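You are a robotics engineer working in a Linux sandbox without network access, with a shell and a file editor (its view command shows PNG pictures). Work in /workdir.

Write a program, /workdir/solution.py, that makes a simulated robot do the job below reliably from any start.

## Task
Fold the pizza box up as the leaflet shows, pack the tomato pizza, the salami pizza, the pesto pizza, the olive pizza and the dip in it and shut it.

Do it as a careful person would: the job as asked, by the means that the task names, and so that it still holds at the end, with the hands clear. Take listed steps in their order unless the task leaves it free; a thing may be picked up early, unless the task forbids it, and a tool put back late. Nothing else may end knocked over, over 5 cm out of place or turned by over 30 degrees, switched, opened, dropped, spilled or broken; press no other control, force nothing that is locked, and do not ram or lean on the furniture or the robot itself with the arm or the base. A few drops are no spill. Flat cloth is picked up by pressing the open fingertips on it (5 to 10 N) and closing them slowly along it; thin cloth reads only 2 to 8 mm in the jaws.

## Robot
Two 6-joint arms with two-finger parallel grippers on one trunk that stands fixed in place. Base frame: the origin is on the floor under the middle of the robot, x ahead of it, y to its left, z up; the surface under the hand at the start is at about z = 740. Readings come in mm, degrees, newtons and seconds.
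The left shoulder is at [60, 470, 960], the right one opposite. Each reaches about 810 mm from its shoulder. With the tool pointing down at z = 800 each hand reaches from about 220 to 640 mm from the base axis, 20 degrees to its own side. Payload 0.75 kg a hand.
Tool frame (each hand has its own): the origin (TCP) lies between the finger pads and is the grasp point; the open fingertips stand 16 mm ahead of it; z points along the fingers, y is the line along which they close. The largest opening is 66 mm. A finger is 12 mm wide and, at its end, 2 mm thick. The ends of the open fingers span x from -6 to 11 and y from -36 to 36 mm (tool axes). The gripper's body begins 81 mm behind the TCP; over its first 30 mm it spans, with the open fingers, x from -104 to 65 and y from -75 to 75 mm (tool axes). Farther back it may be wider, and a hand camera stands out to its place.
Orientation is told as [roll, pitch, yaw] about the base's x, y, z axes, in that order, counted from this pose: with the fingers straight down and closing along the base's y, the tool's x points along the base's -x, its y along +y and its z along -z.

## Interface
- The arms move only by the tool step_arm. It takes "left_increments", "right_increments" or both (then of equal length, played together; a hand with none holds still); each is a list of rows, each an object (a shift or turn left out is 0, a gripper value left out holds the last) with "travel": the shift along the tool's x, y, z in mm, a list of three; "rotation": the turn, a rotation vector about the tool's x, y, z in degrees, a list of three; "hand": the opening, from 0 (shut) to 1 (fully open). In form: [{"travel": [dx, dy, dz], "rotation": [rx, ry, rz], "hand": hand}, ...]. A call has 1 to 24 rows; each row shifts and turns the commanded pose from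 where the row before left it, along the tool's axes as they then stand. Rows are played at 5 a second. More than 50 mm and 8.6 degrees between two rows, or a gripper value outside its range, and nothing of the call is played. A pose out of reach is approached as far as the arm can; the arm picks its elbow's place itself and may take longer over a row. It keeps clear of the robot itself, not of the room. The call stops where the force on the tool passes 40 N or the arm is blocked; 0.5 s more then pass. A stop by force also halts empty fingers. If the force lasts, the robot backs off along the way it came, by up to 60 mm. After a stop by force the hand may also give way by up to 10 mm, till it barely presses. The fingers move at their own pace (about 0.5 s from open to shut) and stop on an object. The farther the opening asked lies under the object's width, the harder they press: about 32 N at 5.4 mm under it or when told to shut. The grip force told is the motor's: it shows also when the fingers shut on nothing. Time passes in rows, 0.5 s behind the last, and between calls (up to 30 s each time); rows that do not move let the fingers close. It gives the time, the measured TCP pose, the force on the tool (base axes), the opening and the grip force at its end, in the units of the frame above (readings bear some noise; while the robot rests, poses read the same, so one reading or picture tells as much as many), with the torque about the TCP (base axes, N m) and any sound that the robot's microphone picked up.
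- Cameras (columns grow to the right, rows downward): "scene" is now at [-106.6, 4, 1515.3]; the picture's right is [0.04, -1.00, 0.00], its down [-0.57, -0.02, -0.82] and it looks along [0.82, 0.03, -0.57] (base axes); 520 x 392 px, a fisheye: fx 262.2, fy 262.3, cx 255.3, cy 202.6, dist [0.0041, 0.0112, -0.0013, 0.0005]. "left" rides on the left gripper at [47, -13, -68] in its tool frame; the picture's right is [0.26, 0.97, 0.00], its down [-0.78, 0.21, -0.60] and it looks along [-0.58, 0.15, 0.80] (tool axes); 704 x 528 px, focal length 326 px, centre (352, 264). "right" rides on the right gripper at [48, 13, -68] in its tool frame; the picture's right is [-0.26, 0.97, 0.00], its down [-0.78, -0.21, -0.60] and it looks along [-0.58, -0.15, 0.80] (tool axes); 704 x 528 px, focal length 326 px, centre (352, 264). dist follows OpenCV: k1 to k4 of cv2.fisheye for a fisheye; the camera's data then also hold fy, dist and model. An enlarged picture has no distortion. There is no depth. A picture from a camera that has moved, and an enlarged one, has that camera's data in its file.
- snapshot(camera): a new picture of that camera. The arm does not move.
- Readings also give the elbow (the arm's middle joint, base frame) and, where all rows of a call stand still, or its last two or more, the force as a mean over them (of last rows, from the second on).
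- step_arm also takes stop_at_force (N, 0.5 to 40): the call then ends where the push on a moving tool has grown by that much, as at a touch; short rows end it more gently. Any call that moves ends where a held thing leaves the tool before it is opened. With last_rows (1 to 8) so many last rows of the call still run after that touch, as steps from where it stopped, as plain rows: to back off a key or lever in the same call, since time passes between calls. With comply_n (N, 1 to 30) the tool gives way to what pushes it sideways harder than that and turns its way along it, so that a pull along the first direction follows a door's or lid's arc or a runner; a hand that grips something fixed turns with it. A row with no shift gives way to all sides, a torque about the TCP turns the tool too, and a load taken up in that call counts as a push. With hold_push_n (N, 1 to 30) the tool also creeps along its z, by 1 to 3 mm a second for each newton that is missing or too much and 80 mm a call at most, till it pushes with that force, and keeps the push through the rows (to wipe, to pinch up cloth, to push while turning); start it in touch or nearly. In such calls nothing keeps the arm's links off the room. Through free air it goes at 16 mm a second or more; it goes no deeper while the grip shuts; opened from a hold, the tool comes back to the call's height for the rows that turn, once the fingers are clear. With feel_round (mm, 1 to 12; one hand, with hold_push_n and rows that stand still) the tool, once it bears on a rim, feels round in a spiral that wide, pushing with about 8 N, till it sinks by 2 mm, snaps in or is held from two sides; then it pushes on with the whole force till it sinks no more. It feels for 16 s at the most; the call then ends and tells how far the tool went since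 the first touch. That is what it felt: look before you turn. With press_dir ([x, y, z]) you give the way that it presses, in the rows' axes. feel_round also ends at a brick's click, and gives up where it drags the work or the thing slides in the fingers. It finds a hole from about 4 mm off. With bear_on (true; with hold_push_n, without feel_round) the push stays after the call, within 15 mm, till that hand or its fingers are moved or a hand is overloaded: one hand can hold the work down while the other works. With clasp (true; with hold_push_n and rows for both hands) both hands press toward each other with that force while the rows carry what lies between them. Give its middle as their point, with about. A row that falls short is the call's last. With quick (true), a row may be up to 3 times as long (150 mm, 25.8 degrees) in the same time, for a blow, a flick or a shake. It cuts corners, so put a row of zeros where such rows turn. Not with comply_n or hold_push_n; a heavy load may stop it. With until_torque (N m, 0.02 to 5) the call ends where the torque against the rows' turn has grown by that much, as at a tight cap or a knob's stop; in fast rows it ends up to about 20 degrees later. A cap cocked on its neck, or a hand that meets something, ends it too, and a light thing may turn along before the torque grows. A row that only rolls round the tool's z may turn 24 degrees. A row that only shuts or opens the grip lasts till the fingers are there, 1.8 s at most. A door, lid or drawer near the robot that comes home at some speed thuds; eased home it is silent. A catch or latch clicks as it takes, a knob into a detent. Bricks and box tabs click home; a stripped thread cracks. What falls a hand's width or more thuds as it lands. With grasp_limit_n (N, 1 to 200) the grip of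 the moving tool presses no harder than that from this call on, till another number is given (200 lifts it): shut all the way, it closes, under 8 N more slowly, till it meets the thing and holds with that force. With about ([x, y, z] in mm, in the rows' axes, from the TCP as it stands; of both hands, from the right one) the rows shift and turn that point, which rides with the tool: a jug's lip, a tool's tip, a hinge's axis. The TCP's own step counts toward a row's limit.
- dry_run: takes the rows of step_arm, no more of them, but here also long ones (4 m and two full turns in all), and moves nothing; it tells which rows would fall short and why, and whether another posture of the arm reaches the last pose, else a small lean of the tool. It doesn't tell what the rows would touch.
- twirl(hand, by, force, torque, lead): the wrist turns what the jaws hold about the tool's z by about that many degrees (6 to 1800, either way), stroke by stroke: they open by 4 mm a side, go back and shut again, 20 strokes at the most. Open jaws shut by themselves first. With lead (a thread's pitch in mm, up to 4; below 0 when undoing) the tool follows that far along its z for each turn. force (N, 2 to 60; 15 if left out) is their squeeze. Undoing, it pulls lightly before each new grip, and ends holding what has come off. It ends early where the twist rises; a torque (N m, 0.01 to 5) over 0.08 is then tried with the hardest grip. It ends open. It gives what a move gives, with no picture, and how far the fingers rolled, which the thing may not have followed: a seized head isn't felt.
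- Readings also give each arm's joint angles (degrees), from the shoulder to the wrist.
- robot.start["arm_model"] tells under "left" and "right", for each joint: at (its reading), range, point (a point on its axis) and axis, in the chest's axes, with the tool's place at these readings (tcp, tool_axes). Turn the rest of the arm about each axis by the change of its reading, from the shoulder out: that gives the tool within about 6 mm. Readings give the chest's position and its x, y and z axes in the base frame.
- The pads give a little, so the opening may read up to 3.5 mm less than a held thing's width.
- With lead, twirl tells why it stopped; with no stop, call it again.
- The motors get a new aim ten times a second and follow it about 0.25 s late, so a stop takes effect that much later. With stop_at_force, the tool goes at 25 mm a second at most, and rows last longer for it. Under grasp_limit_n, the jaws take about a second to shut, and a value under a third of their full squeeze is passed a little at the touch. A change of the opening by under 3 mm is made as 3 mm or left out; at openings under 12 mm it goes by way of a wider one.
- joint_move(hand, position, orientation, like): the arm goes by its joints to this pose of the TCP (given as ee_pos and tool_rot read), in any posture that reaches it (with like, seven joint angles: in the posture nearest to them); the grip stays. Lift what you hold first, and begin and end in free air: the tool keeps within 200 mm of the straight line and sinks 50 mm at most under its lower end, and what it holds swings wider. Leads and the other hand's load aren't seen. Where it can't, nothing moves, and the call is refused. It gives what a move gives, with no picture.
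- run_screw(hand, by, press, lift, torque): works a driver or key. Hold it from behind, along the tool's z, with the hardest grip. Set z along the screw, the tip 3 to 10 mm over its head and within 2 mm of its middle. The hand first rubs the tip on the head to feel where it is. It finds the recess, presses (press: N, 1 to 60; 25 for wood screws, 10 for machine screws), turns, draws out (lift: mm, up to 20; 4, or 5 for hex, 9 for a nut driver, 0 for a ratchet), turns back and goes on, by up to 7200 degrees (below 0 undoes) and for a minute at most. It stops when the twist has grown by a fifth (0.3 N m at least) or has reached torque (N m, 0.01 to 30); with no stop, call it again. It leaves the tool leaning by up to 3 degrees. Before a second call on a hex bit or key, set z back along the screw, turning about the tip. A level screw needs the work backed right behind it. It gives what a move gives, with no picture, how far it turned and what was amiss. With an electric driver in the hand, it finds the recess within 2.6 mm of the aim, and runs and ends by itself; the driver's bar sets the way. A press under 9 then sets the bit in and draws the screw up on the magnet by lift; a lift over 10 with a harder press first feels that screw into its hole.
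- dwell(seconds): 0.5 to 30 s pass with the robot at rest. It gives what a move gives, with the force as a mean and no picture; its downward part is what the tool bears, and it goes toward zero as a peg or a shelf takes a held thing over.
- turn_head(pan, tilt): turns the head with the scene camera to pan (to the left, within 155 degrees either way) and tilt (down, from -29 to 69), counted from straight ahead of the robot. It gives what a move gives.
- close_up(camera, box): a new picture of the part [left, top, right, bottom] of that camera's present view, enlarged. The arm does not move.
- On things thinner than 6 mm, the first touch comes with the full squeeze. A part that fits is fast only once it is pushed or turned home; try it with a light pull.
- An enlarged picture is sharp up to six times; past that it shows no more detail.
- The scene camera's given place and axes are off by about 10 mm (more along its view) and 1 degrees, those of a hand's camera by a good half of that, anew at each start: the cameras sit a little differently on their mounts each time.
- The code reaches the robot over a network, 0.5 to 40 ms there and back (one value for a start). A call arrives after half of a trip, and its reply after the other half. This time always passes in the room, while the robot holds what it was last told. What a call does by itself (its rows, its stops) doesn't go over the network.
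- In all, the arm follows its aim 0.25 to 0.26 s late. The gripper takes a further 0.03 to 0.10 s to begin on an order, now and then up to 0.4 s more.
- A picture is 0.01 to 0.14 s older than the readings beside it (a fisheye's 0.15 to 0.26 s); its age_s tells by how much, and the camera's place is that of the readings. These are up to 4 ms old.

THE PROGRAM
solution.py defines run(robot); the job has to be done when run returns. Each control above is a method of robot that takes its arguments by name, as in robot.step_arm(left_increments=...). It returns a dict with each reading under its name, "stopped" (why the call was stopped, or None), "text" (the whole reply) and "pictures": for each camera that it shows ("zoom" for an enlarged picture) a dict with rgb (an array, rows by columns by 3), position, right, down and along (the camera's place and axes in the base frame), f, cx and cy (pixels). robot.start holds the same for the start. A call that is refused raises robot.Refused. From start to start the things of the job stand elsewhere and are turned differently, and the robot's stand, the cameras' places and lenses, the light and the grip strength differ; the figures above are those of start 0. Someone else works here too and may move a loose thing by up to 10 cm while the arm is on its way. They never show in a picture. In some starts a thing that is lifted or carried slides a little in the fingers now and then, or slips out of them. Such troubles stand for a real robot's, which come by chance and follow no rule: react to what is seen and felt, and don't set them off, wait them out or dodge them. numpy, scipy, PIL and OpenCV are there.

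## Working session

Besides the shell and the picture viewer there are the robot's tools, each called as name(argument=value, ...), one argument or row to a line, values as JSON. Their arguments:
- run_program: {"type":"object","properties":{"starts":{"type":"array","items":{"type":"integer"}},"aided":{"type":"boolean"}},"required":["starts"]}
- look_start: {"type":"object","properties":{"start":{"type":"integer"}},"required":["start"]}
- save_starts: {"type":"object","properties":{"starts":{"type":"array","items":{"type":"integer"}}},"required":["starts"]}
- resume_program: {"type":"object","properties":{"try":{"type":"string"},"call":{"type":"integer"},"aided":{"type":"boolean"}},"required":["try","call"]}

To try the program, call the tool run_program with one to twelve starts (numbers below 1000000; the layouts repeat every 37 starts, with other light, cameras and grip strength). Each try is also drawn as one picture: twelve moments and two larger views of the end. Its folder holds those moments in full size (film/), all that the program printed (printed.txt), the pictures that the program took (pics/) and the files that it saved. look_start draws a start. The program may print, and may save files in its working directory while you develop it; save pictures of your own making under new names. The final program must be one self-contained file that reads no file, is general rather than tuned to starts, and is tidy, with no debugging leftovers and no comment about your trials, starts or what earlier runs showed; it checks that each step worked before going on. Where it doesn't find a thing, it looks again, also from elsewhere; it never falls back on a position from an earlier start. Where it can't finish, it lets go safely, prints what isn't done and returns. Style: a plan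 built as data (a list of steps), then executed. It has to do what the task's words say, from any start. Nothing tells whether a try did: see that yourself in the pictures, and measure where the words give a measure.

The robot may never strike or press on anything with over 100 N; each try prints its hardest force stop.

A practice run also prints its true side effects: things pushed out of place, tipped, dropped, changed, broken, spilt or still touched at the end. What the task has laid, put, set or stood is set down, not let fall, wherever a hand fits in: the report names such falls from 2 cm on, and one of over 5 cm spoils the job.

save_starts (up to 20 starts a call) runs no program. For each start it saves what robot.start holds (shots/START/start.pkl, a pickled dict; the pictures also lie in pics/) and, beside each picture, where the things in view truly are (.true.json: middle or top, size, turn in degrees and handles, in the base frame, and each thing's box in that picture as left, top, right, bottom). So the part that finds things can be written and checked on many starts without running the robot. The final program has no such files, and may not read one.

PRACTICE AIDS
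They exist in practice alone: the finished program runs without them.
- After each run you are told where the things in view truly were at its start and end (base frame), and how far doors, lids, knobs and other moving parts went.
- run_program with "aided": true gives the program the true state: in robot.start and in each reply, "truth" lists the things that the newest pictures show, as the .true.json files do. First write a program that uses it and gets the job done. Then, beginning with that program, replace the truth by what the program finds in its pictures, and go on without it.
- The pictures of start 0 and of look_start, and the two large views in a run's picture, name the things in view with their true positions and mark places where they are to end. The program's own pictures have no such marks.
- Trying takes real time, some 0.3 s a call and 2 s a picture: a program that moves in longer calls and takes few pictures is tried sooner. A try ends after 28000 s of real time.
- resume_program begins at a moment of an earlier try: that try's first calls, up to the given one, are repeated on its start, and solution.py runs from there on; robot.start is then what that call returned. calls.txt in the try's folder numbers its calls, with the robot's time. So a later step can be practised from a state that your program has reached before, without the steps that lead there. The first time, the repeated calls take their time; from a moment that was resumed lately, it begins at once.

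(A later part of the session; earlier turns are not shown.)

```bash
cd /workdir; ls; wc -l src/*; cat src/a_geometry.py src/b_servo.py
```

```text
all5.pkl
all6.pkl
build.py
cal0.pkl
cal0b.pkl
cal1.py
cal2.py
cal3.py
cal4.py
ck
design.py
dev
fr.py
fr2.py
geo.py
gv.py
hook_id.py
last.sh
lay.py
lg.sh
lib0.py
m.png
m10.png
m11.png
m2.png
m9.png
mont.py
mosaic.npy
pics
poses20.npy
rect.py
runs
shots
solution.py
src
st.py
start0
summ.py
sv.py
t1.py
t10.py
t11.py
t12.py
t13.py
t14.py
t2.py
t3.py
t4.py
t5.py
t6.py
t7.py
t8.py
t9.py
vt.py
  206 src/a_geometry.py
  193 src/b_servo.py
  303 src/c_vision.py
  300 src/d_cell.py
  462 src/e_folding.py
  113 src/f_lid.py
   86 src/z_plan.py
 1663 total
"""Folds a pizza box as its leaflet shows, packs four pizzas and a dip in it and shuts it.

Lengths are in mm, angles in degrees and forces in N. Poses are 4 x 4 matrices in the base frame.
The box frame has its origin on the table under the middle of the box's floor; v runs from the
front wall to the lid, u across (away from the robot), z up.
"""
from collections import namedtuple
from functools import partial
from itertools import product

import cv2
import numpy as np
from scipy.optimize import least_squares
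from scipy.spatial.transform import Rotation

inv = np.linalg.inv
norm = np.linalg.norm
TABLE = 740.0
EX, EY, EZ = np.eye(3)
ZERO = np.zeros(3)


# ---------------------------------------------------------------------------- geometry

def sind(a):
    return np.sin(np.radians(a))


def cosd(a):
    return np.cos(np.radians(a))


def atand(y, x):
    return np.degrees(np.arctan2(y, x))


def unit(v):
    return np.asarray(v, float) / max(norm(v), 1e-9)


def ray(a):
    return np.array([cosd(a), sind(a)])


def span(a, b, step):
    """Values from a to b, both included, less than step apart."""
    return np.linspace(a, b, int(abs(b - a) / step) + 2)


def rx(a):
    c, s = cosd(a), sind(a)
    return np.array([[1, 0, 0], [0, c, -s], [0, s, c]])


def ry(a):
    c, s = cosd(a), sind(a)
    return np.array([[c, 0, s], [0, 1, 0], [-s, 0, c]])


def rz(a):
    c, s = cosd(a), sind(a)
    return np.array([[c, -s, 0], [s, c, 0], [0, 0, 1]])


def rotation(vector):
    return cv2.Rodrigues(np.radians(np.asarray(vector, float)))[0]


def rotation_vector(R):
    return Rotation.from_matrix(R).as_rotvec(degrees=True)


def pose(R, p):
    T = np.eye(4)
    T[:3, :3], T[:3, 3] = R, p
    return T


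def shift(*p):
    return pose(np.eye(3), p)


def up(T, dz):
    return shift(0, 0, dz) @ T


def back(T, d):
    """The tool drawn back along its own axis."""
    return T @ shift(0, 0, -d)


def twist(x):
    return pose(rotation(x[:3]), x[3:6])


def twist_of(T):
    return np.append(np.degrees(cv2.Rodrigues(T[:3, :3])[0]), T[:3, 3])


def about(point, axis, angle):
    R = rotation(unit(axis) * angle)
    return pose(R, point - R @ np.asarray(point, float))


def on_table(x, y, yaw):
    return pose(rz(yaw), [x, y, TABLE])


def yaw_of(T):
    return atand(T[1, 0], T[0, 0])


def apply(T, points):
    return np.asarray(points, float) @ T[:3, :3].T + T[:3, 3]


def axes(z, y):
    """The rotation with this z axis whose y axis is nearest to y."""
    x = unit(np.cross(y, z))
    return np.column_stack([x, np.cross(unit(z), x), unit(z)])


def between(A, B, t):
    return pose(A[:3, :3] @ rotation(t * rotation_vector(A[:3, :3].T @ B[:3, :3])), A[:3, 3] + t * (B[:3, 3] - A[:3, 3]))


def steps_between(A, B, mm, degrees):
    return int(max(norm(B[:3, 3] - A[:3, 3]) / mm, norm(rotation_vector(A[:3, :3].T @ B[:3, :3])) / degrees)) + 1


# ---------------------------------------------------------------------------- the arms

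SIDE = {'left': -1, 'right': 1}
OTHER = {'left': 'right', 'right': 'left'}
DOWN = np.diag([-1.0, 1.0, -1.0])
TIP = np.array([2.5, 0.0, 16.5])
LIMITS = np.array([[-175, 175], [-104, 70], [2, 178], [-175, 175], [-105, 126], [-175, 175]])


class Trouble(Exception):
    """Something did not go as planned; the step is taken up again from what the cameras then show."""


def tool_at(R, point, tip=TIP):
    """The tool pose with these axes that has the tool point `tip` at `point`."""
    return pose(R, point - R @ np.asarray(tip, float))


def leaning(hand, lean, yaw=0):
    """The axes of a tool that points down, turned by `yaw`, and then leans toward its own arm's side."""
    return rx(lean * SIDE[hand]) @ rz(yaw) @ DOWN


def low_tip(R, y=0.0):
    """The corner of a fingertip that touches a level surface first."""
    return TIP + [5 * np.clip(-8 * R[2, 0], -1, 1), y, 0]


def shoulder(hand):
    return np.array([60.0, -470.0 * SIDE[hand], 960.0])


def chain(hand, q):
    """The tool's pose, and a point on and the direction of each joint's axis."""
    s, root = SIDE[hand], shoulder(hand)
    A = rz(s * q[0])
    B = A @ ry(q[1])
    C = B @ ry(q[2])
    D = C @ rz(s * q[3])
    E = D @ ry(q[4])
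    F = E @ rz(s * q[5])
    elbow = root + B @ [60, 0, 300]
    wrist = elbow + 300 * C[:, 2]
    return (pose(F, wrist + 200 * F[:, 2]), np.array([root, root, elbow, wrist, wrist, wrist]),
            np.array([s * EZ, A[:, 1], A[:, 1], s * C[:, 2], D[:, 1], s * E[:, 2]]))


def forward(hand, q):
    return chain(hand, q)[0]


def inverse(hand, T, near=None):
    """The joint angles for a tool pose, with the wrist bent the usual way or as in `near`; None if out of reach."""
    s, upper = SIDE[hand], np.hypot(60, 300)
    w = T[:3, 3] - 200 * T[:3, 2] - shoulder(hand)
    c = (w @ w - upper ** 2 - 300 ** 2) / (600 * upper)
    if abs(c) > 1:
        return None
    bend, crank, heading = np.degrees(np.arccos(c)), atand(60, 300), atand(w[1], w[0])
    lift = atand(np.hypot(w[0], w[1]), w[2]) - atand(300 * sind(bend), upper + 300 * c)
    M = (rz(heading) @ ry(lift + bend)).T @ T[:3, :3]
    options = [np.array([s * heading, lift - crank, bend + crank, s * atand(g * M[1, 2], g * M[0, 2]),
                         g * np.degrees(np.arccos(np.clip(M[2, 2], -1, 1))), s * atand(g * M[2, 1], -g * M[2, 0])])
               for g in (1, -1)]
    return options[0] if near is None else min(options, key=lambda q: abs(q - near).sum())


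def margin(hand, poses):
    """How many degrees the arm keeps from its limits and its singular postures along these poses."""
    qs = [inverse(hand, T) for T in poses]
    if any(q is None for q in qs):
        return -99.0
    qs = np.array(qs)
    if len(qs) > 1 and abs(np.diff(qs, axis=0)).max() > 90:
        return -50.0
    return min((qs - LIMITS[:, 0]).min(), (LIMITS[:, 1] - qs).min(), qs[:, 2].min() - 25, qs[:, 4].min() - 8)
from a_geometry import *


# ---------------------------------------------------------------------------- driving soft joints

OPEN = 66.0
STIFFNESS = np.array([2.5, 3.3, 2.9, 1.5, 2.0, 1.0])  # N m per degree
# Degrees that each joint sags: per N m of the upper arm, the forearm, the hand's length and its width, and always.
SAG = np.array([[0, 0, 0, 0, 0], [0.336, 0.223, 0.253, -0.033, 0.1], [0, 0.076, -0.05, 0.02, 0.14],
                [0, 0, 0.45, -0.02, -0.03], [0, 0, 0.3, -0.03, 0], [0, 0, 0, -0.13, 0.03]])
# Degrees that friction holds each joint back: always, and per N m of load.
FRICTION = np.array([[0.11, 0], [0.4, 0.107], [0.37, 0], [0.12, 0], [0.21, 0], [0.12, 0]])

# One fifth of a second of motion: where the tool shall be, the opening, and the force it shall exert. None keeps the last.
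Row = namedtuple('Row', 'pose width push', defaults=(None, None))


def sag_and_friction(hand, q):
    T, points, spins = chain(hand, q)
    levers = np.array([points[2] - points[1], points[3] - points[2], 100 * T[:3, 2], 100 * T[:3, 0]])
    torques = spins @ np.cross(levers, [0, 0, -0.0098]).T
    torques[2:, 0] = torques[3:, 1] = 0
    return (SAG[:, :4] * torques).sum(1) + SAG[:, 4], FRICTION[:, 0] + FRICTION[:, 1] * abs(torques @ [1.9, 1.3, 1, -0.15])


class Arm:
    """One arm: how its readings map to the room, and what it has been told."""

    def __init__(self, hand, reply):
        self.hand, self.offsets, self.base, self.mount = hand, np.zeros(6), np.eye(4), None
        self.ahead = np.zeros(6)
        self.read(reply)
        self.restart(self.reading, known=False)

    def read(self, reply):
        R = Rotation.from_euler('xyz', reply[self.hand + '_tool_rot'], degrees=True).as_matrix() @ DOWN
        self.reading = pose(R, reply[self.hand + '_ee_pos'])
        angles = np.delete(reply[self.hand + '_joint angles'], 2)
        exact = inverse(self.hand, self.reading, angles)
        self.q = exact if exact is not None and abs(exact - angles).max() < 3 else angles
        self.width, self.squeeze = reply[self.hand + '_width'], reply[self.hand + '_grasp_force']
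        self.force = np.array(reply[self.hand + '_force'])
        self.unexplained = self.force + self.strain(self.q, self.ahead)

    def restart(self, command, known):
        """Take the arm to have this command; after a stop it is known only roughly."""
        self.command, self.known, self.aimed, self.goal = command, known, self.q.copy(), self.tool()
        self.sense, self.lead, self.push = np.zeros(6), np.zeros(6), ZERO

    def tool(self):
        """Where the tool truly is."""
        return self.base @ forward(self.hand, self.q + self.offsets)

    def error(self):
        return apply(self.tool(), TIP) - apply(self.goal, TIP)

    def joints(self, T):
        q = inverse(self.hand, inv(self.base) @ T, self.aimed + self.offsets)
        if q is None:
            raise Trouble(f'out of the {self.hand} hand\'s reach')
        return q - self.offsets

    def strain(self, q, ahead):
        """The force that the motors exert at the tool when the command is this far ahead of the joints."""
        T, points, spins = chain(self.hand, q)
        J = np.hstack([np.cross(spins, T[:3, 3] - points) / 1000, spins])
        return np.linalg.lstsq(J, STIFFNESS * ahead, rcond=1e-3)[0][:3]

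    def aim(self, T, push):
        """The command that brings the tool to T against sag and friction and makes it push, short of a force stop."""
        q = self.joints(T)
        if push is not None:
            self.push = np.array(push, float)
        _, points, spins = chain(self.hand, q)
        lead = np.cross(spins, apply(T, TIP) - points) @ self.push / 1000 / STIFFNESS
        self.sense = np.clip(self.sense + (q - self.aimed + 0.3 * (lead - self.lead)) / 0.04, -1, 1)
        self.aimed, self.lead, self.goal = q, lead, T
        sag, friction = sag_and_friction(self.hand, q)
        # A firm push must not count on the help of friction, which is gone as soon as the joints stand.
        size = max(norm(self.push), 1)
        most = 1 + np.clip((size - 4) / 6, 0, 1) * max(-self.strain(q, self.sense * friction) @ self.push, 0) / size ** 2
        for share in most * np.arange(1, 0.2, -0.05):
            self.ahead = share * lead + self.sense * friction - sag
            if not self.push.any() or norm(self.unexplained - self.strain(q, self.ahead)) < 32:
                break
        return forward(self.hand, q + self.ahead)


def line(start, poses, width=None, push=ZERO, mm=25, degrees=7):
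    """Rows that lead straight from pose to pose."""
    rows = []
    for T in poses:
        n = steps_between(start, T, mm, degrees)
        rows += [Row(between(start, T, (i + 1) / n), width, push) for i in range(n)]
        start = T
    return rows


class Body:
    """The robot's controls, with both arms kept track of."""

    def __init__(self, robot):
        self.robot, self.clicks = robot, 0
        self.arms = {hand: Arm(hand, robot.start) for hand in SIDE}

    def call(self, name, **arguments):
        try:
            reply = getattr(self.robot, name)(**arguments)
        except self.robot.Refused as refusal:
            raise Trouble(f'{name} was refused: {refusal}') from None
        if 'left_ee_pos' in reply:
            for arm in self.arms.values():
                arm.read(reply)
        self.clicks += sum(text.count('click') for text in reply['text'].split('\n') if text.startswith('heard'))
        return reply

    def wait(self, seconds):
        self.call('dwell', seconds=seconds)

    def increments(self, paths):
        """The paths as step_arm takes them, and for each of its rows the path's row that it serves."""
        rows, serves = {hand: [] for hand in paths}, []
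        for i in range(max(map(len, paths.values()))):
            moves, n = {}, 1
            for hand, path in paths.items():
                arm, row = self.arms[hand], Row(*path[min(i, len(path) - 1)])
                before, pushed = arm.command, norm(arm.push)
                if i < len(path):
                    arm.command = arm.aim(row.pose, row.push)
                moves[hand] = before, arm.command, row.width
                n = max(n, steps_between(before, arm.command, 48, 8.4), int(np.ceil((norm(arm.push) - pushed) / 4.1)))
            for hand, (A, B, width) in moves.items():
                for k in range(n):
                    step = inv(between(A, B, k / n)) @ between(A, B, (k + 1) / n)
                    grip = {} if width is None else {'hand': float(np.clip(width / OPEN, 0, 1))}
                    rows[hand].append({'travel': step[:3, 3].tolist(), 'rotation': rotation_vector(step[:3, :3]).tolist(), **grip})
            serves += [i] * n
        return rows, serves

    def play(self, paths, squeeze=None, carrying=False):
        """Plays rows for one hand or both. Card that slips from the jaws ends nothing, unless it was being carried."""
        try:
            rows, serves = self.increments(paths)
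        except Trouble:
            self.lose_track(paths)
            raise
        size = -(-len(serves) // -(-len(serves) // 24))
        limit = {} if squeeze is None else {'grasp_limit_n': squeeze}
        for i in range(0, len(serves), size):
            reply = self.call('step_arm', **{hand + '_increments': part[i:i + size] for hand, part in rows.items()}, **limit)
            why = reply['stopped'] or ('out of reach' if 'out of reach' in reply['text'] else '')
            if why:
                self.lose_track(paths)
                if carrying or 'held thing' not in why:
                    raise Trouble(why[:100])
                done = serves[min(i + int(why.split()[3]), len(serves)) - 1]
                return self.play({hand: path[min(done, len(path) - 1):] for hand, path in paths.items()}, squeeze)

    def lose_track(self, hands):
        for hand in hands:
            self.arms[hand].restart(self.arms[hand].reading, known=False)

    def regain_track(self, hand):
        """A joint move to where the arm is makes its command known again. It must be in free air."""
        arm = self.arms[hand]
        T = arm.reading
        angles = Rotation.from_matrix(T[:3, :3] @ DOWN).as_euler('xyz', degrees=True)
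        self.call('joint_move', hand=hand, position=T[:3, 3].tolist(), orientation=angles.tolist(), like=np.insert(arm.q, 2, 0).tolist())
        arm.restart(T, known=True)

    def move(self, hand, poses, width=None, within=None, mm=25, **options):
        """Through free air, straight from pose to pose; with `within`, till the fingertips are that near to the last."""
        self.play({hand: line(self.arms[hand].goal, poses, width, mm=mm)}, **options)
        if within:
            self.settle(hand, within, **options)

    def move_both(self, poses, width=None):
        """Both hands in step, each through its poses."""
        paths = {hand: [] for hand in poses}
        for stage in zip(*poses.values()):
            starts = [paths[hand][-1].pose if paths[hand] else self.arms[hand].goal for hand in poses]
            n = max(steps_between(A, B, 25, 7) for A, B in zip(starts, stage))
            for hand, A, B in zip(poses, starts, stage):
                paths[hand] += [Row(between(A, B, (i + 1) / n), width, ZERO) for i in range(n)]
        self.play(paths)

    def settle(self, hand, within, **options):
        """Nudges the joints that are off and lets the others rest."""
        arm = self.arms[hand]
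        for _ in range(3):
            if norm(arm.error()) > within:
                arm.sense = np.clip((arm.aimed - arm.q) / 0.25, -1, 1)
                self.play({hand: [Row(arm.goal)]}, **options)
```

```bash
cd /workdir; cat src/d_cell.py
```

```text
from b_servo import *
from c_vision import *


# ---------------------------------------------------------------------------- the work place

PARKED = {hand: pose(DOWN, [260, -400 * s, 980]) for hand, s in SIDE.items()}
WATCHING = {'left': pose(rz(-90) @ DOWN, [330, 330, 1000]), 'right': pose(rz(90) @ DOWN, [330, -310, 920])}
HEAD_POSES = [(0, 50), (20, 45), (-20, 45)]
DECK_X, DECK_Z = 174.0, 836.0  # the hands must keep beyond or above this edge of the robot's stand
CLUTTER_Y, CLUTTER_Z = -385.0, 845.0  # the like for other people's things on the right of the table
BOARD = TABLE + 10
# Looks at the flat blank that tell an arm's errors: the point (u, v), the tool's tilt about x and y, its yaw and the distance.
SURVEY = {
    'left': [(60, 100, 0, 0, 90, 170), (0, 280, -45, 0, -45, 260), (60, 100, 30, -30, -90, 260), (60, 0, -45, 0, 90, 260),
             (-60, 200, 0, 45, -90, 260), (60, 280, 0, -30, -90, 210), (60, 100, -30, 30, -135, 260), (0, 200, 30, 0, 0, 210),
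             (60, 200, 0, -45, 180, 210), (60, 280, -30, 30, -135, 260)],
    'right': [(60, 0, 0, 0, 180, 260), (60, -150, 45, 0, -135, 210), (60, -80, -30, -30, 90, 260), (-60, -80, 0, 45, 90, 260),
              (60, 100, 20, -20, 45, 260), (0, -80, -30, -30, 180, 210), (0, 0, 45, 0, 45, 260), (60, 0, 30, 30, -45, 210),
              (60, -150, 0, -45, 180, 210), (60, -80, 45, 0, 180, 260)]}
USUAL_PLACE = on_table(325, -50, 0)


def hand_balls(hand, T, width):
    """Balls that stand for the fingers, the gripper and the forearm: their middles and radii."""
    finger = [(2.5, 1.5, 13, 3.5), (2.5, 4, 4, 6.5), (2, 7.5, -10, 10), (1, 12, -30, 15), (0, 15, -58, 21)]
    balls = [(x, s * (y + width / 2), z, r) for x, y, z, r in finger for s in (1, -1)]
    balls += [(0, y, -88, 23) for y in (-58, -20, 20, 58)] + [(52, 14 * SIDE[hand], -82, 18), (-92, 0, -118, 30), (-52, 0, -108, 25)]
    balls = np.array(balls + [(0, 0, z, 38) for z in (-125, -165, -205)], float)
    middles, q = apply(T, balls[:, :3]), inverse(hand, T)
    if q is None:
        return middles, balls[:, 3]
    elbow, wrist = chain(hand, q)[1][2:4]
    return np.vstack([middles, np.linspace(wrist, elbow, 7)]), np.append(balls[:, 3], [40] * 7)


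class Cell(Body):
    """The robot with what it knows of its own errors, the box, the board and the food."""

    def __init__(self, robot):
        super().__init__(robot)
        self.box, self.board, self.food = Box(USUAL_PLACE), None, {}
        self.head, self.head_mount, self.scene, self.notes = None, np.eye(4), None, {}

    # ------------------------------------------------------------------------ moving about

    def free_space(self, points):
        """How far each point is from the robot's stand, the board with its food and the things on the right of the table."""
        x, y, z = points.T
        block = lambda *sides: norm(np.maximum(sides, 0), axis=0) + np.minimum(np.max(sides, axis=0), 0)
        gaps = [block(x - DECK_X, z - DECK_Z), block(y - CLUTTER_Y, z - CLUTTER_Z)]
        if self.board:
            edge, slope, right_end, left_end = self.board
            before, beside = edge + slope * y - x, np.maximum(right_end - y, y - left_end)
            gaps += [block(before, beside, z - BOARD), block(before + 4, beside, z - BOARD - 28)]
        return np.min(gaps, axis=0)

    def clearance(self, hand, T, width):
        """How far the hand and forearm keep from the box, the table, the other hand and all else."""
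        middles, radii = hand_balls(hand, T, width)
        other = self.arms[OTHER[hand]]
        others, their_radii = hand_balls(other.hand, other.tool(), other.width)
        apart = (norm(middles[:, None] - others, axis=2) - their_radii).min(1) - 10
        return (np.min([self.box.distance(middles), middles[:, 2] - TABLE, self.free_space(middles), apart], axis=0) - radii).min()

    def ease(self, hand, poses, width):
        """How much is to spare in these poses, of the arm's range and of the space around the box."""
        balls = [hand_balls(hand, T, width) for T in poses]
        return min(margin(hand, poses) - 3, *((self.free_space(middles) - radii).min() for middles, radii in balls))

    def route(self, hand, T, height):
        """Poses that lead to T at no less than this height, with the wrist turning by its joints on the way across."""
        arm = self.arms[hand]
        A, B = (up(P, max(height - P[2, 3], 0)) for P in (arm.goal, T))
        a, b = inverse(hand, inv(arm.base) @ A, arm.aimed), inverse(hand, inv(arm.base) @ B)
        if a is None or b is None:
            return None
        n = int(max(norm(B[:3, 3] - A[:3, 3]) / 35, abs(b - a).max() / 8)) + 1
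        across = [pose((arm.base @ forward(hand, a + t * (b - a)))[:3, :3], A[:3, 3] + t * (B[:3, 3] - A[:3, 3]))
                  for t in np.arange(1, n + 1) / n]
        poses = [row.pose for row in line(arm.goal, [A])] + across + [row.pose for row in line(B, [T])]
        return poses if all(inverse(hand, inv(arm.base) @ P) is not None for P in poses) else None

    def travel(self, hand, T, width=None, **options):
        """To T by the lowest route that keeps clear of things."""
        arm, best = self.arms[hand], (-np.inf, None)
        opening = arm.width if width is None else width
        wanted = min(15, self.clearance(hand, arm.goal, opening) - 1, self.clearance(hand, T, opening) - 1)
        for height in (0, 835, 870, 910, 960, 1010):
            poses = self.route(hand, T, height)
            if poses:
                best = max(best, (min(self.clearance(hand, P, opening) for P in poses), poses), key=lambda option: option[0])
            if best[0] >= wanted:
                break
        if best[1] is None:
            raise Trouble(f'the {hand} hand has no way there')
        self.play({hand: [Row(P, width, ZERO) for P in best[1]]}, **options)

    def withdraw(self, *hands, to=WATCHING):
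        """The hands go where they hide little and their cameras face the box."""
        for hand in hands:
            if not np.allclose(self.arms[hand].goal, to[hand]) or self.arms[hand].width < OPEN - 2:
                self.travel(hand, to[hand])
                self.play({hand: [Row(to[hand], OPEN)]}, squeeze=200)
            if not self.arms[hand].known:
                self.regain_track(hand)
                self.move(hand, [to[hand]])

    def recover(self):
        """After trouble: each hand lets go, backs out the way it came in and withdraws."""
        for hand, arm in self.arms.items():
            if self.clearance(hand, arm.tool(), arm.width) < 25:
                T, width = arm.tool(), min(arm.width + 14, OPEN)
                exits = [up(back(T, d), dz) for d, dz in ((60, 0), (45, 35), (0, 60))]
                exits = [P for P in exits if margin(hand, [P]) > -20] or exits
                out = max(exits, key=lambda P: sum(min(self.clearance(hand, between(T, P, t), width), 10) for t in (0.2, 0.5, 1)))
                self.play({hand: [Row(T, width, ZERO)] * 2 + line(T, [out], mm=15)}, squeeze=200)
        self.withdraw(*SIDE)

    # ------------------------------------------------------------------------ looking

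    def turn_head(self, pan, tilt):
        if self.head != (pan, tilt):
            self.call('turn_head', pan=pan, tilt=tilt)
            self.wait(2.5)
            self.head, self.scene = (pan, tilt), self.call('snapshot', camera='scene')['pictures']['scene']

    def head_view(self, points, border=8):
        """A close-up of the part of the head's view that holds these points."""
        q = apply(inv(stated_camera(self.scene) @ self.head_mount), points)
        r = np.hypot(q[:, 0], q[:, 1])
        xy = [self.scene['cx'], self.scene['cy']] + self.scene['f'] * q[:, :2] * (np.arctan2(r, q[:, 2]) / (r + 1e-6))[:, None]
        part = np.clip([xy.min(0) - border, xy.max(0) + border], 0, [519, 391])
        picture = self.call('close_up', camera='scene', box=[int(x) for x in part.ravel()])['pictures']['zoom']
        return View(picture, stated_camera(picture) @ self.head_mount)

    def hand_view(self, hand):
        picture = self.call('snapshot', camera=hand)['pictures'][hand]
        return View(picture, self.arms[hand].tool() @ self.arms[hand].mount)

    def table_view(self):
        return self.head_view([[x, y, TABLE] for x in (200, 660) for y in (-430, 450)], border=0)

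    def fit_box(self, views, watched, reach):
        """Fits the box near where it was. `watched` lists groups of creases, with their ranges, that may have turned."""
        steady = ~carried_by(watched)
        box = search_place(views, self.box, reach, reach / 4, np.clip(reach / 5, 3, 10), steady)
        box = Fit(views, box, ON_TABLE, radii=(8, 5, 3) if reach > 30 else (4, 2.5), among=steady).box
        for i, group in enumerate(watched):
            box = search_angles(views, box, group, carried_by([group]) & ~carried_by(watched[i + 1:]))
        creases = {name: 5 if any(name in group for group in watched) else 1 for name in CREASES if abs(box.angles[name]) > 3}
        return Fit(views, box, (0.01, 0.01, 1, 3, 3, 0.01), creases, radii=(3, 2, 1.5, 1.5))

    def look(self, watched=(), hands=()):
        """Measures the box anew; where it isn't found, with more cameras, farther about and with the head turned."""
        views = [self.head_view(self.box.edges())] + [self.hand_view(hand) for hand in hands]
        fit = self.fit_box(views, watched, 15)
        for head in HEAD_POSES:
            if fit.sound(70):
                break
            self.turn_head(*head)
            views = [self.table_view()] + [self.hand_view(hand) for hand in SIDE]
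            self.turn_head(*HEAD_POSES[0])
            fit = max([self.fit_box(views, watched, reach) for reach in (15, 130)], key=lambda f: f.matched.sum() - 3 * f.missing.sum())
        if fit.matched.sum() < 50:
            raise Trouble('the box is not to be seen')
        self.box = fit.box
        return fit

    def confirm(self, *hands):
        """A last look before a hand closes in. The box may have shifted a little, but not been moved away."""
        before = self.box.frame
        self.look(hands=hands)
        if norm(apply(self.box.frame, [[0, -150, 0], [0, 250, 0]]) - apply(before, [[0, -150, 0], [0, 250, 0]]), axis=1).max() > 14:
            raise Trouble('the box has been moved')

    # ------------------------------------------------------------------------ learning the robot's errors

    def sight_blank(self):
        """The blank as the head's stated pose has it."""
        for head in HEAD_POSES:
            self.turn_head(*head)
            view = self.table_view()
            rough = Fit([view], search_place([view], Box(USUAL_PLACE), 170, 42, 10), (0.01, 0.01, 10, 20, 20, 0.01), radii=(15, 10, 6, 4)).box
            if Fit([view], rough, (0.7, 0.7, 2, 30, 30, 15)).sound(90):
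                return rough
        raise Trouble('the flat blank is not to be seen')

    def survey_pose(self, hand, look):
        """The pose for one look of the survey, shifted toward the usual place as far as the arm needs."""
        u, v, tilt_x, tilt_y, yaw, distance = look
        R = rotation([tilt_x, tilt_y, 0]) @ rz(yaw) @ DOWN
        for share in (1, 0.75, 0.5, 0.25, 0):
            T = tool_at(R, apply(between(USUAL_PLACE, self.box.frame, share), [u, v, 0]),
                        apply(self.arms[hand].mount, [0, -0.25 * distance, distance]))
            if margin(hand, [T]) > 14 and 250 < T[0, 3] < 500 and T[1, 3] * SIDE[hand] < 300 and back(T, 130)[0, 3] > 190:
                break
        return T

    def survey(self, hand):
        """Pictures of the blank from many postures, each with the arm's reading."""
        arm, sightings = self.arms[hand], []
        poses = [self.survey_pose(hand, look) for look in SURVEY[hand]]
        while poses:
            self.travel(hand, poses.pop(int(np.argmin([abs(inverse(hand, T) - arm.aimed).max() for T in poses]))))
            sightings.append(Sighting(hand, self.hand_view(hand), arm.q, arm.mount, self.box))
        self.withdraw(hand, to=PARKED)
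        return sightings

    def calibrate(self):
        """Learns the errors of both arms and all cameras from the flat blank, and where that lies."""
        for hand, arm in self.arms.items():
            self.regain_track(hand)
            arm.offsets, arm.base, self.head_mount = np.zeros(6), np.eye(4), np.eye(4)
            arm.mount = inv(arm.reading) @ stated_camera(self.call('snapshot', camera=hand)['pictures'][hand])
        self.withdraw(*SIDE, to=PARKED)
        self.box = self.sight_blank()
        sightings = self.survey('left') + self.survey('right')
        self.turn_head(*HEAD_POSES[0])
        edges = self.box.edges()
        views = [self.head_view(edges[part]) for part in (EDGE_POINTS[:, 1] < 100, EDGE_POINTS[:, 1] > 60)]
        seen = Fit(views, self.box, (0.7, 0.7, 2, 30, 30, 15), radii=(10, 6, 4, 3, 2, 1.5, 1.5))
        if not seen.sound(120):
            raise Trouble('the blank was moved during the survey')
        errors = solve_errors(sightings, self.box.frame)
        self.box = Box(on_table(*errors[:3]))
        for hand, arm in self.arms.items():
            arm.offsets, arm.base, askew = arm_errors(hand, errors)
            arm.mount, arm.goal = arm.mount @ askew, arm.tool()
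        self.head_mount = inv(views[0].camera) @ self.box.frame @ inv(seen.box.frame) @ views[0].camera
        self.board = find_board(self.table_view())


def arm_errors(hand, errors):
    """From the solved vector: the joints' offsets, the shoulder's misplacement and the hand camera's."""
    own, root = errors[3:].reshape(2, 18)[list(SIDE).index(hand)], shift(*shoulder(hand))
    return own[:6], root @ twist(own[6:12]) @ inv(root), twist(own[12:])


class Sighting:
    """One hand camera's picture of the flat blank, and where that lies as seen from the camera."""

    def __init__(self, hand, view, q, mount, box):
        self.hand, self.view, self.q, self.mount = hand, view, q, mount
        self.take(Fit([view], search_place([view], box, 72, 10, 8), (3, 3, 5, 30, 30, 12), radii=(20, 14, 10, 7, 5, 3, 2, 1.5, 1.5)))

    def take(self, fit):
        self.seen, self.sound = inv(self.view.camera) @ fit.box.frame, fit.sound(60)
        tool = inv(self.mount @ self.seen)
        carry = np.kron(np.eye(2), tool[:3, :3])
        carry[3:, :3] = np.radians(np.cross(tool[:3, 3], tool[:3, :3].T).T)
        play = carry @ np.diag([0.12] * 3 + [0.35] * 3) ** 2 @ carry.T
        self.weight = np.linalg.cholesky(inv(inv(fit.information + 1e-4 * np.eye(6)) + play)).T

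    def camera(self, errors):
        offsets, base, askew = arm_errors(self.hand, errors)
        return base @ forward(self.hand, self.q + offsets) @ self.mount @ askew

    def misfit(self, errors):
        return self.weight @ twist_of(inv(self.camera(errors) @ self.seen) @ on_table(*errors[:3]))


def solve_errors(sightings, rough):
    """The blank's place and both arms' errors that agree best with all sightings."""
    doubt = np.tile([2] * 6 + [0.3] * 3 + [2] * 3 + [0.6] * 3 + [4, 4, 7], 2)

    def solve(start, loss):
        misfits = lambda x: np.concatenate([s.misfit(x) for s in sightings if s.sound] + [x[3:] / doubt])
        return least_squares(misfits, start, loss=loss, f_scale=2.5, max_nfev=15).x

    errors = solve(solve(np.r_[rough[:2, 3], yaw_of(rough), np.zeros(36)], 'soft_l1'), 'cauchy')
    for s in sightings:
        s.view.camera = s.camera(errors)
        s.take(Fit([s.view], Box(on_table(*errors[:3])), (1, 1, 1, 4, 4, 4), radii=(5, 3, 2, 1.5, 1.5)))
    errors = solve(errors, 'cauchy')
    for hand in SIDE:
        if sum(s.sound and norm(s.misfit(errors)) < 5 for s in sightings if s.hand == hand) < 7:
            raise Trouble(f'the {hand} hand\'s pictures of the blank do not agree')
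    return errors


def plan_view(view, corner, size, z, scale=1.0):
    """The level plane at height z as seen from above: rows run along x and columns along y from the corner."""
    x, y = np.meshgrid(*(corner[i] + (np.arange(int(size[i] * scale)) + 0.5) / scale for i in (0, 1)), indexing='ij')
    return sample(view.rgb, view.project(np.dstack([x, y, np.full(x.shape, z)]))[0])


def find_board(view):
    """The foot of the dark board's near edge: x at y = 0, its slope, and the y of both its ends."""
    corner = np.array([410, -450])
    green = plan_view(view, corner, (200, 860), TABLE)[..., 1]
    dark = green[25:] < 0.52 * np.minimum(green[:-25], np.nanmedian(green[:60]))
    y = np.flatnonzero(dark.any(0))
    x, y = dark.argmax(0)[y] + 25 + corner[0], y + corner[1]
    lines = [(slope, np.histogram(x - slope * y, np.arange(430, 620, 3))) for slope in np.arange(-0.2, 0.2, 0.005)]
    slope, (counts, bins) = max(lines, key=lambda option: option[1][0].max())
    on = abs(x - slope * y - bins[counts.argmax()] - 1.5) < 3
    if on.sum() < 200:
        raise Trouble('the board is not to be seen')
    return (*np.polyfit(y[on], x[on], 1)[::-1], *np.percentile(y[on], [0.5, 99.5]))
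```

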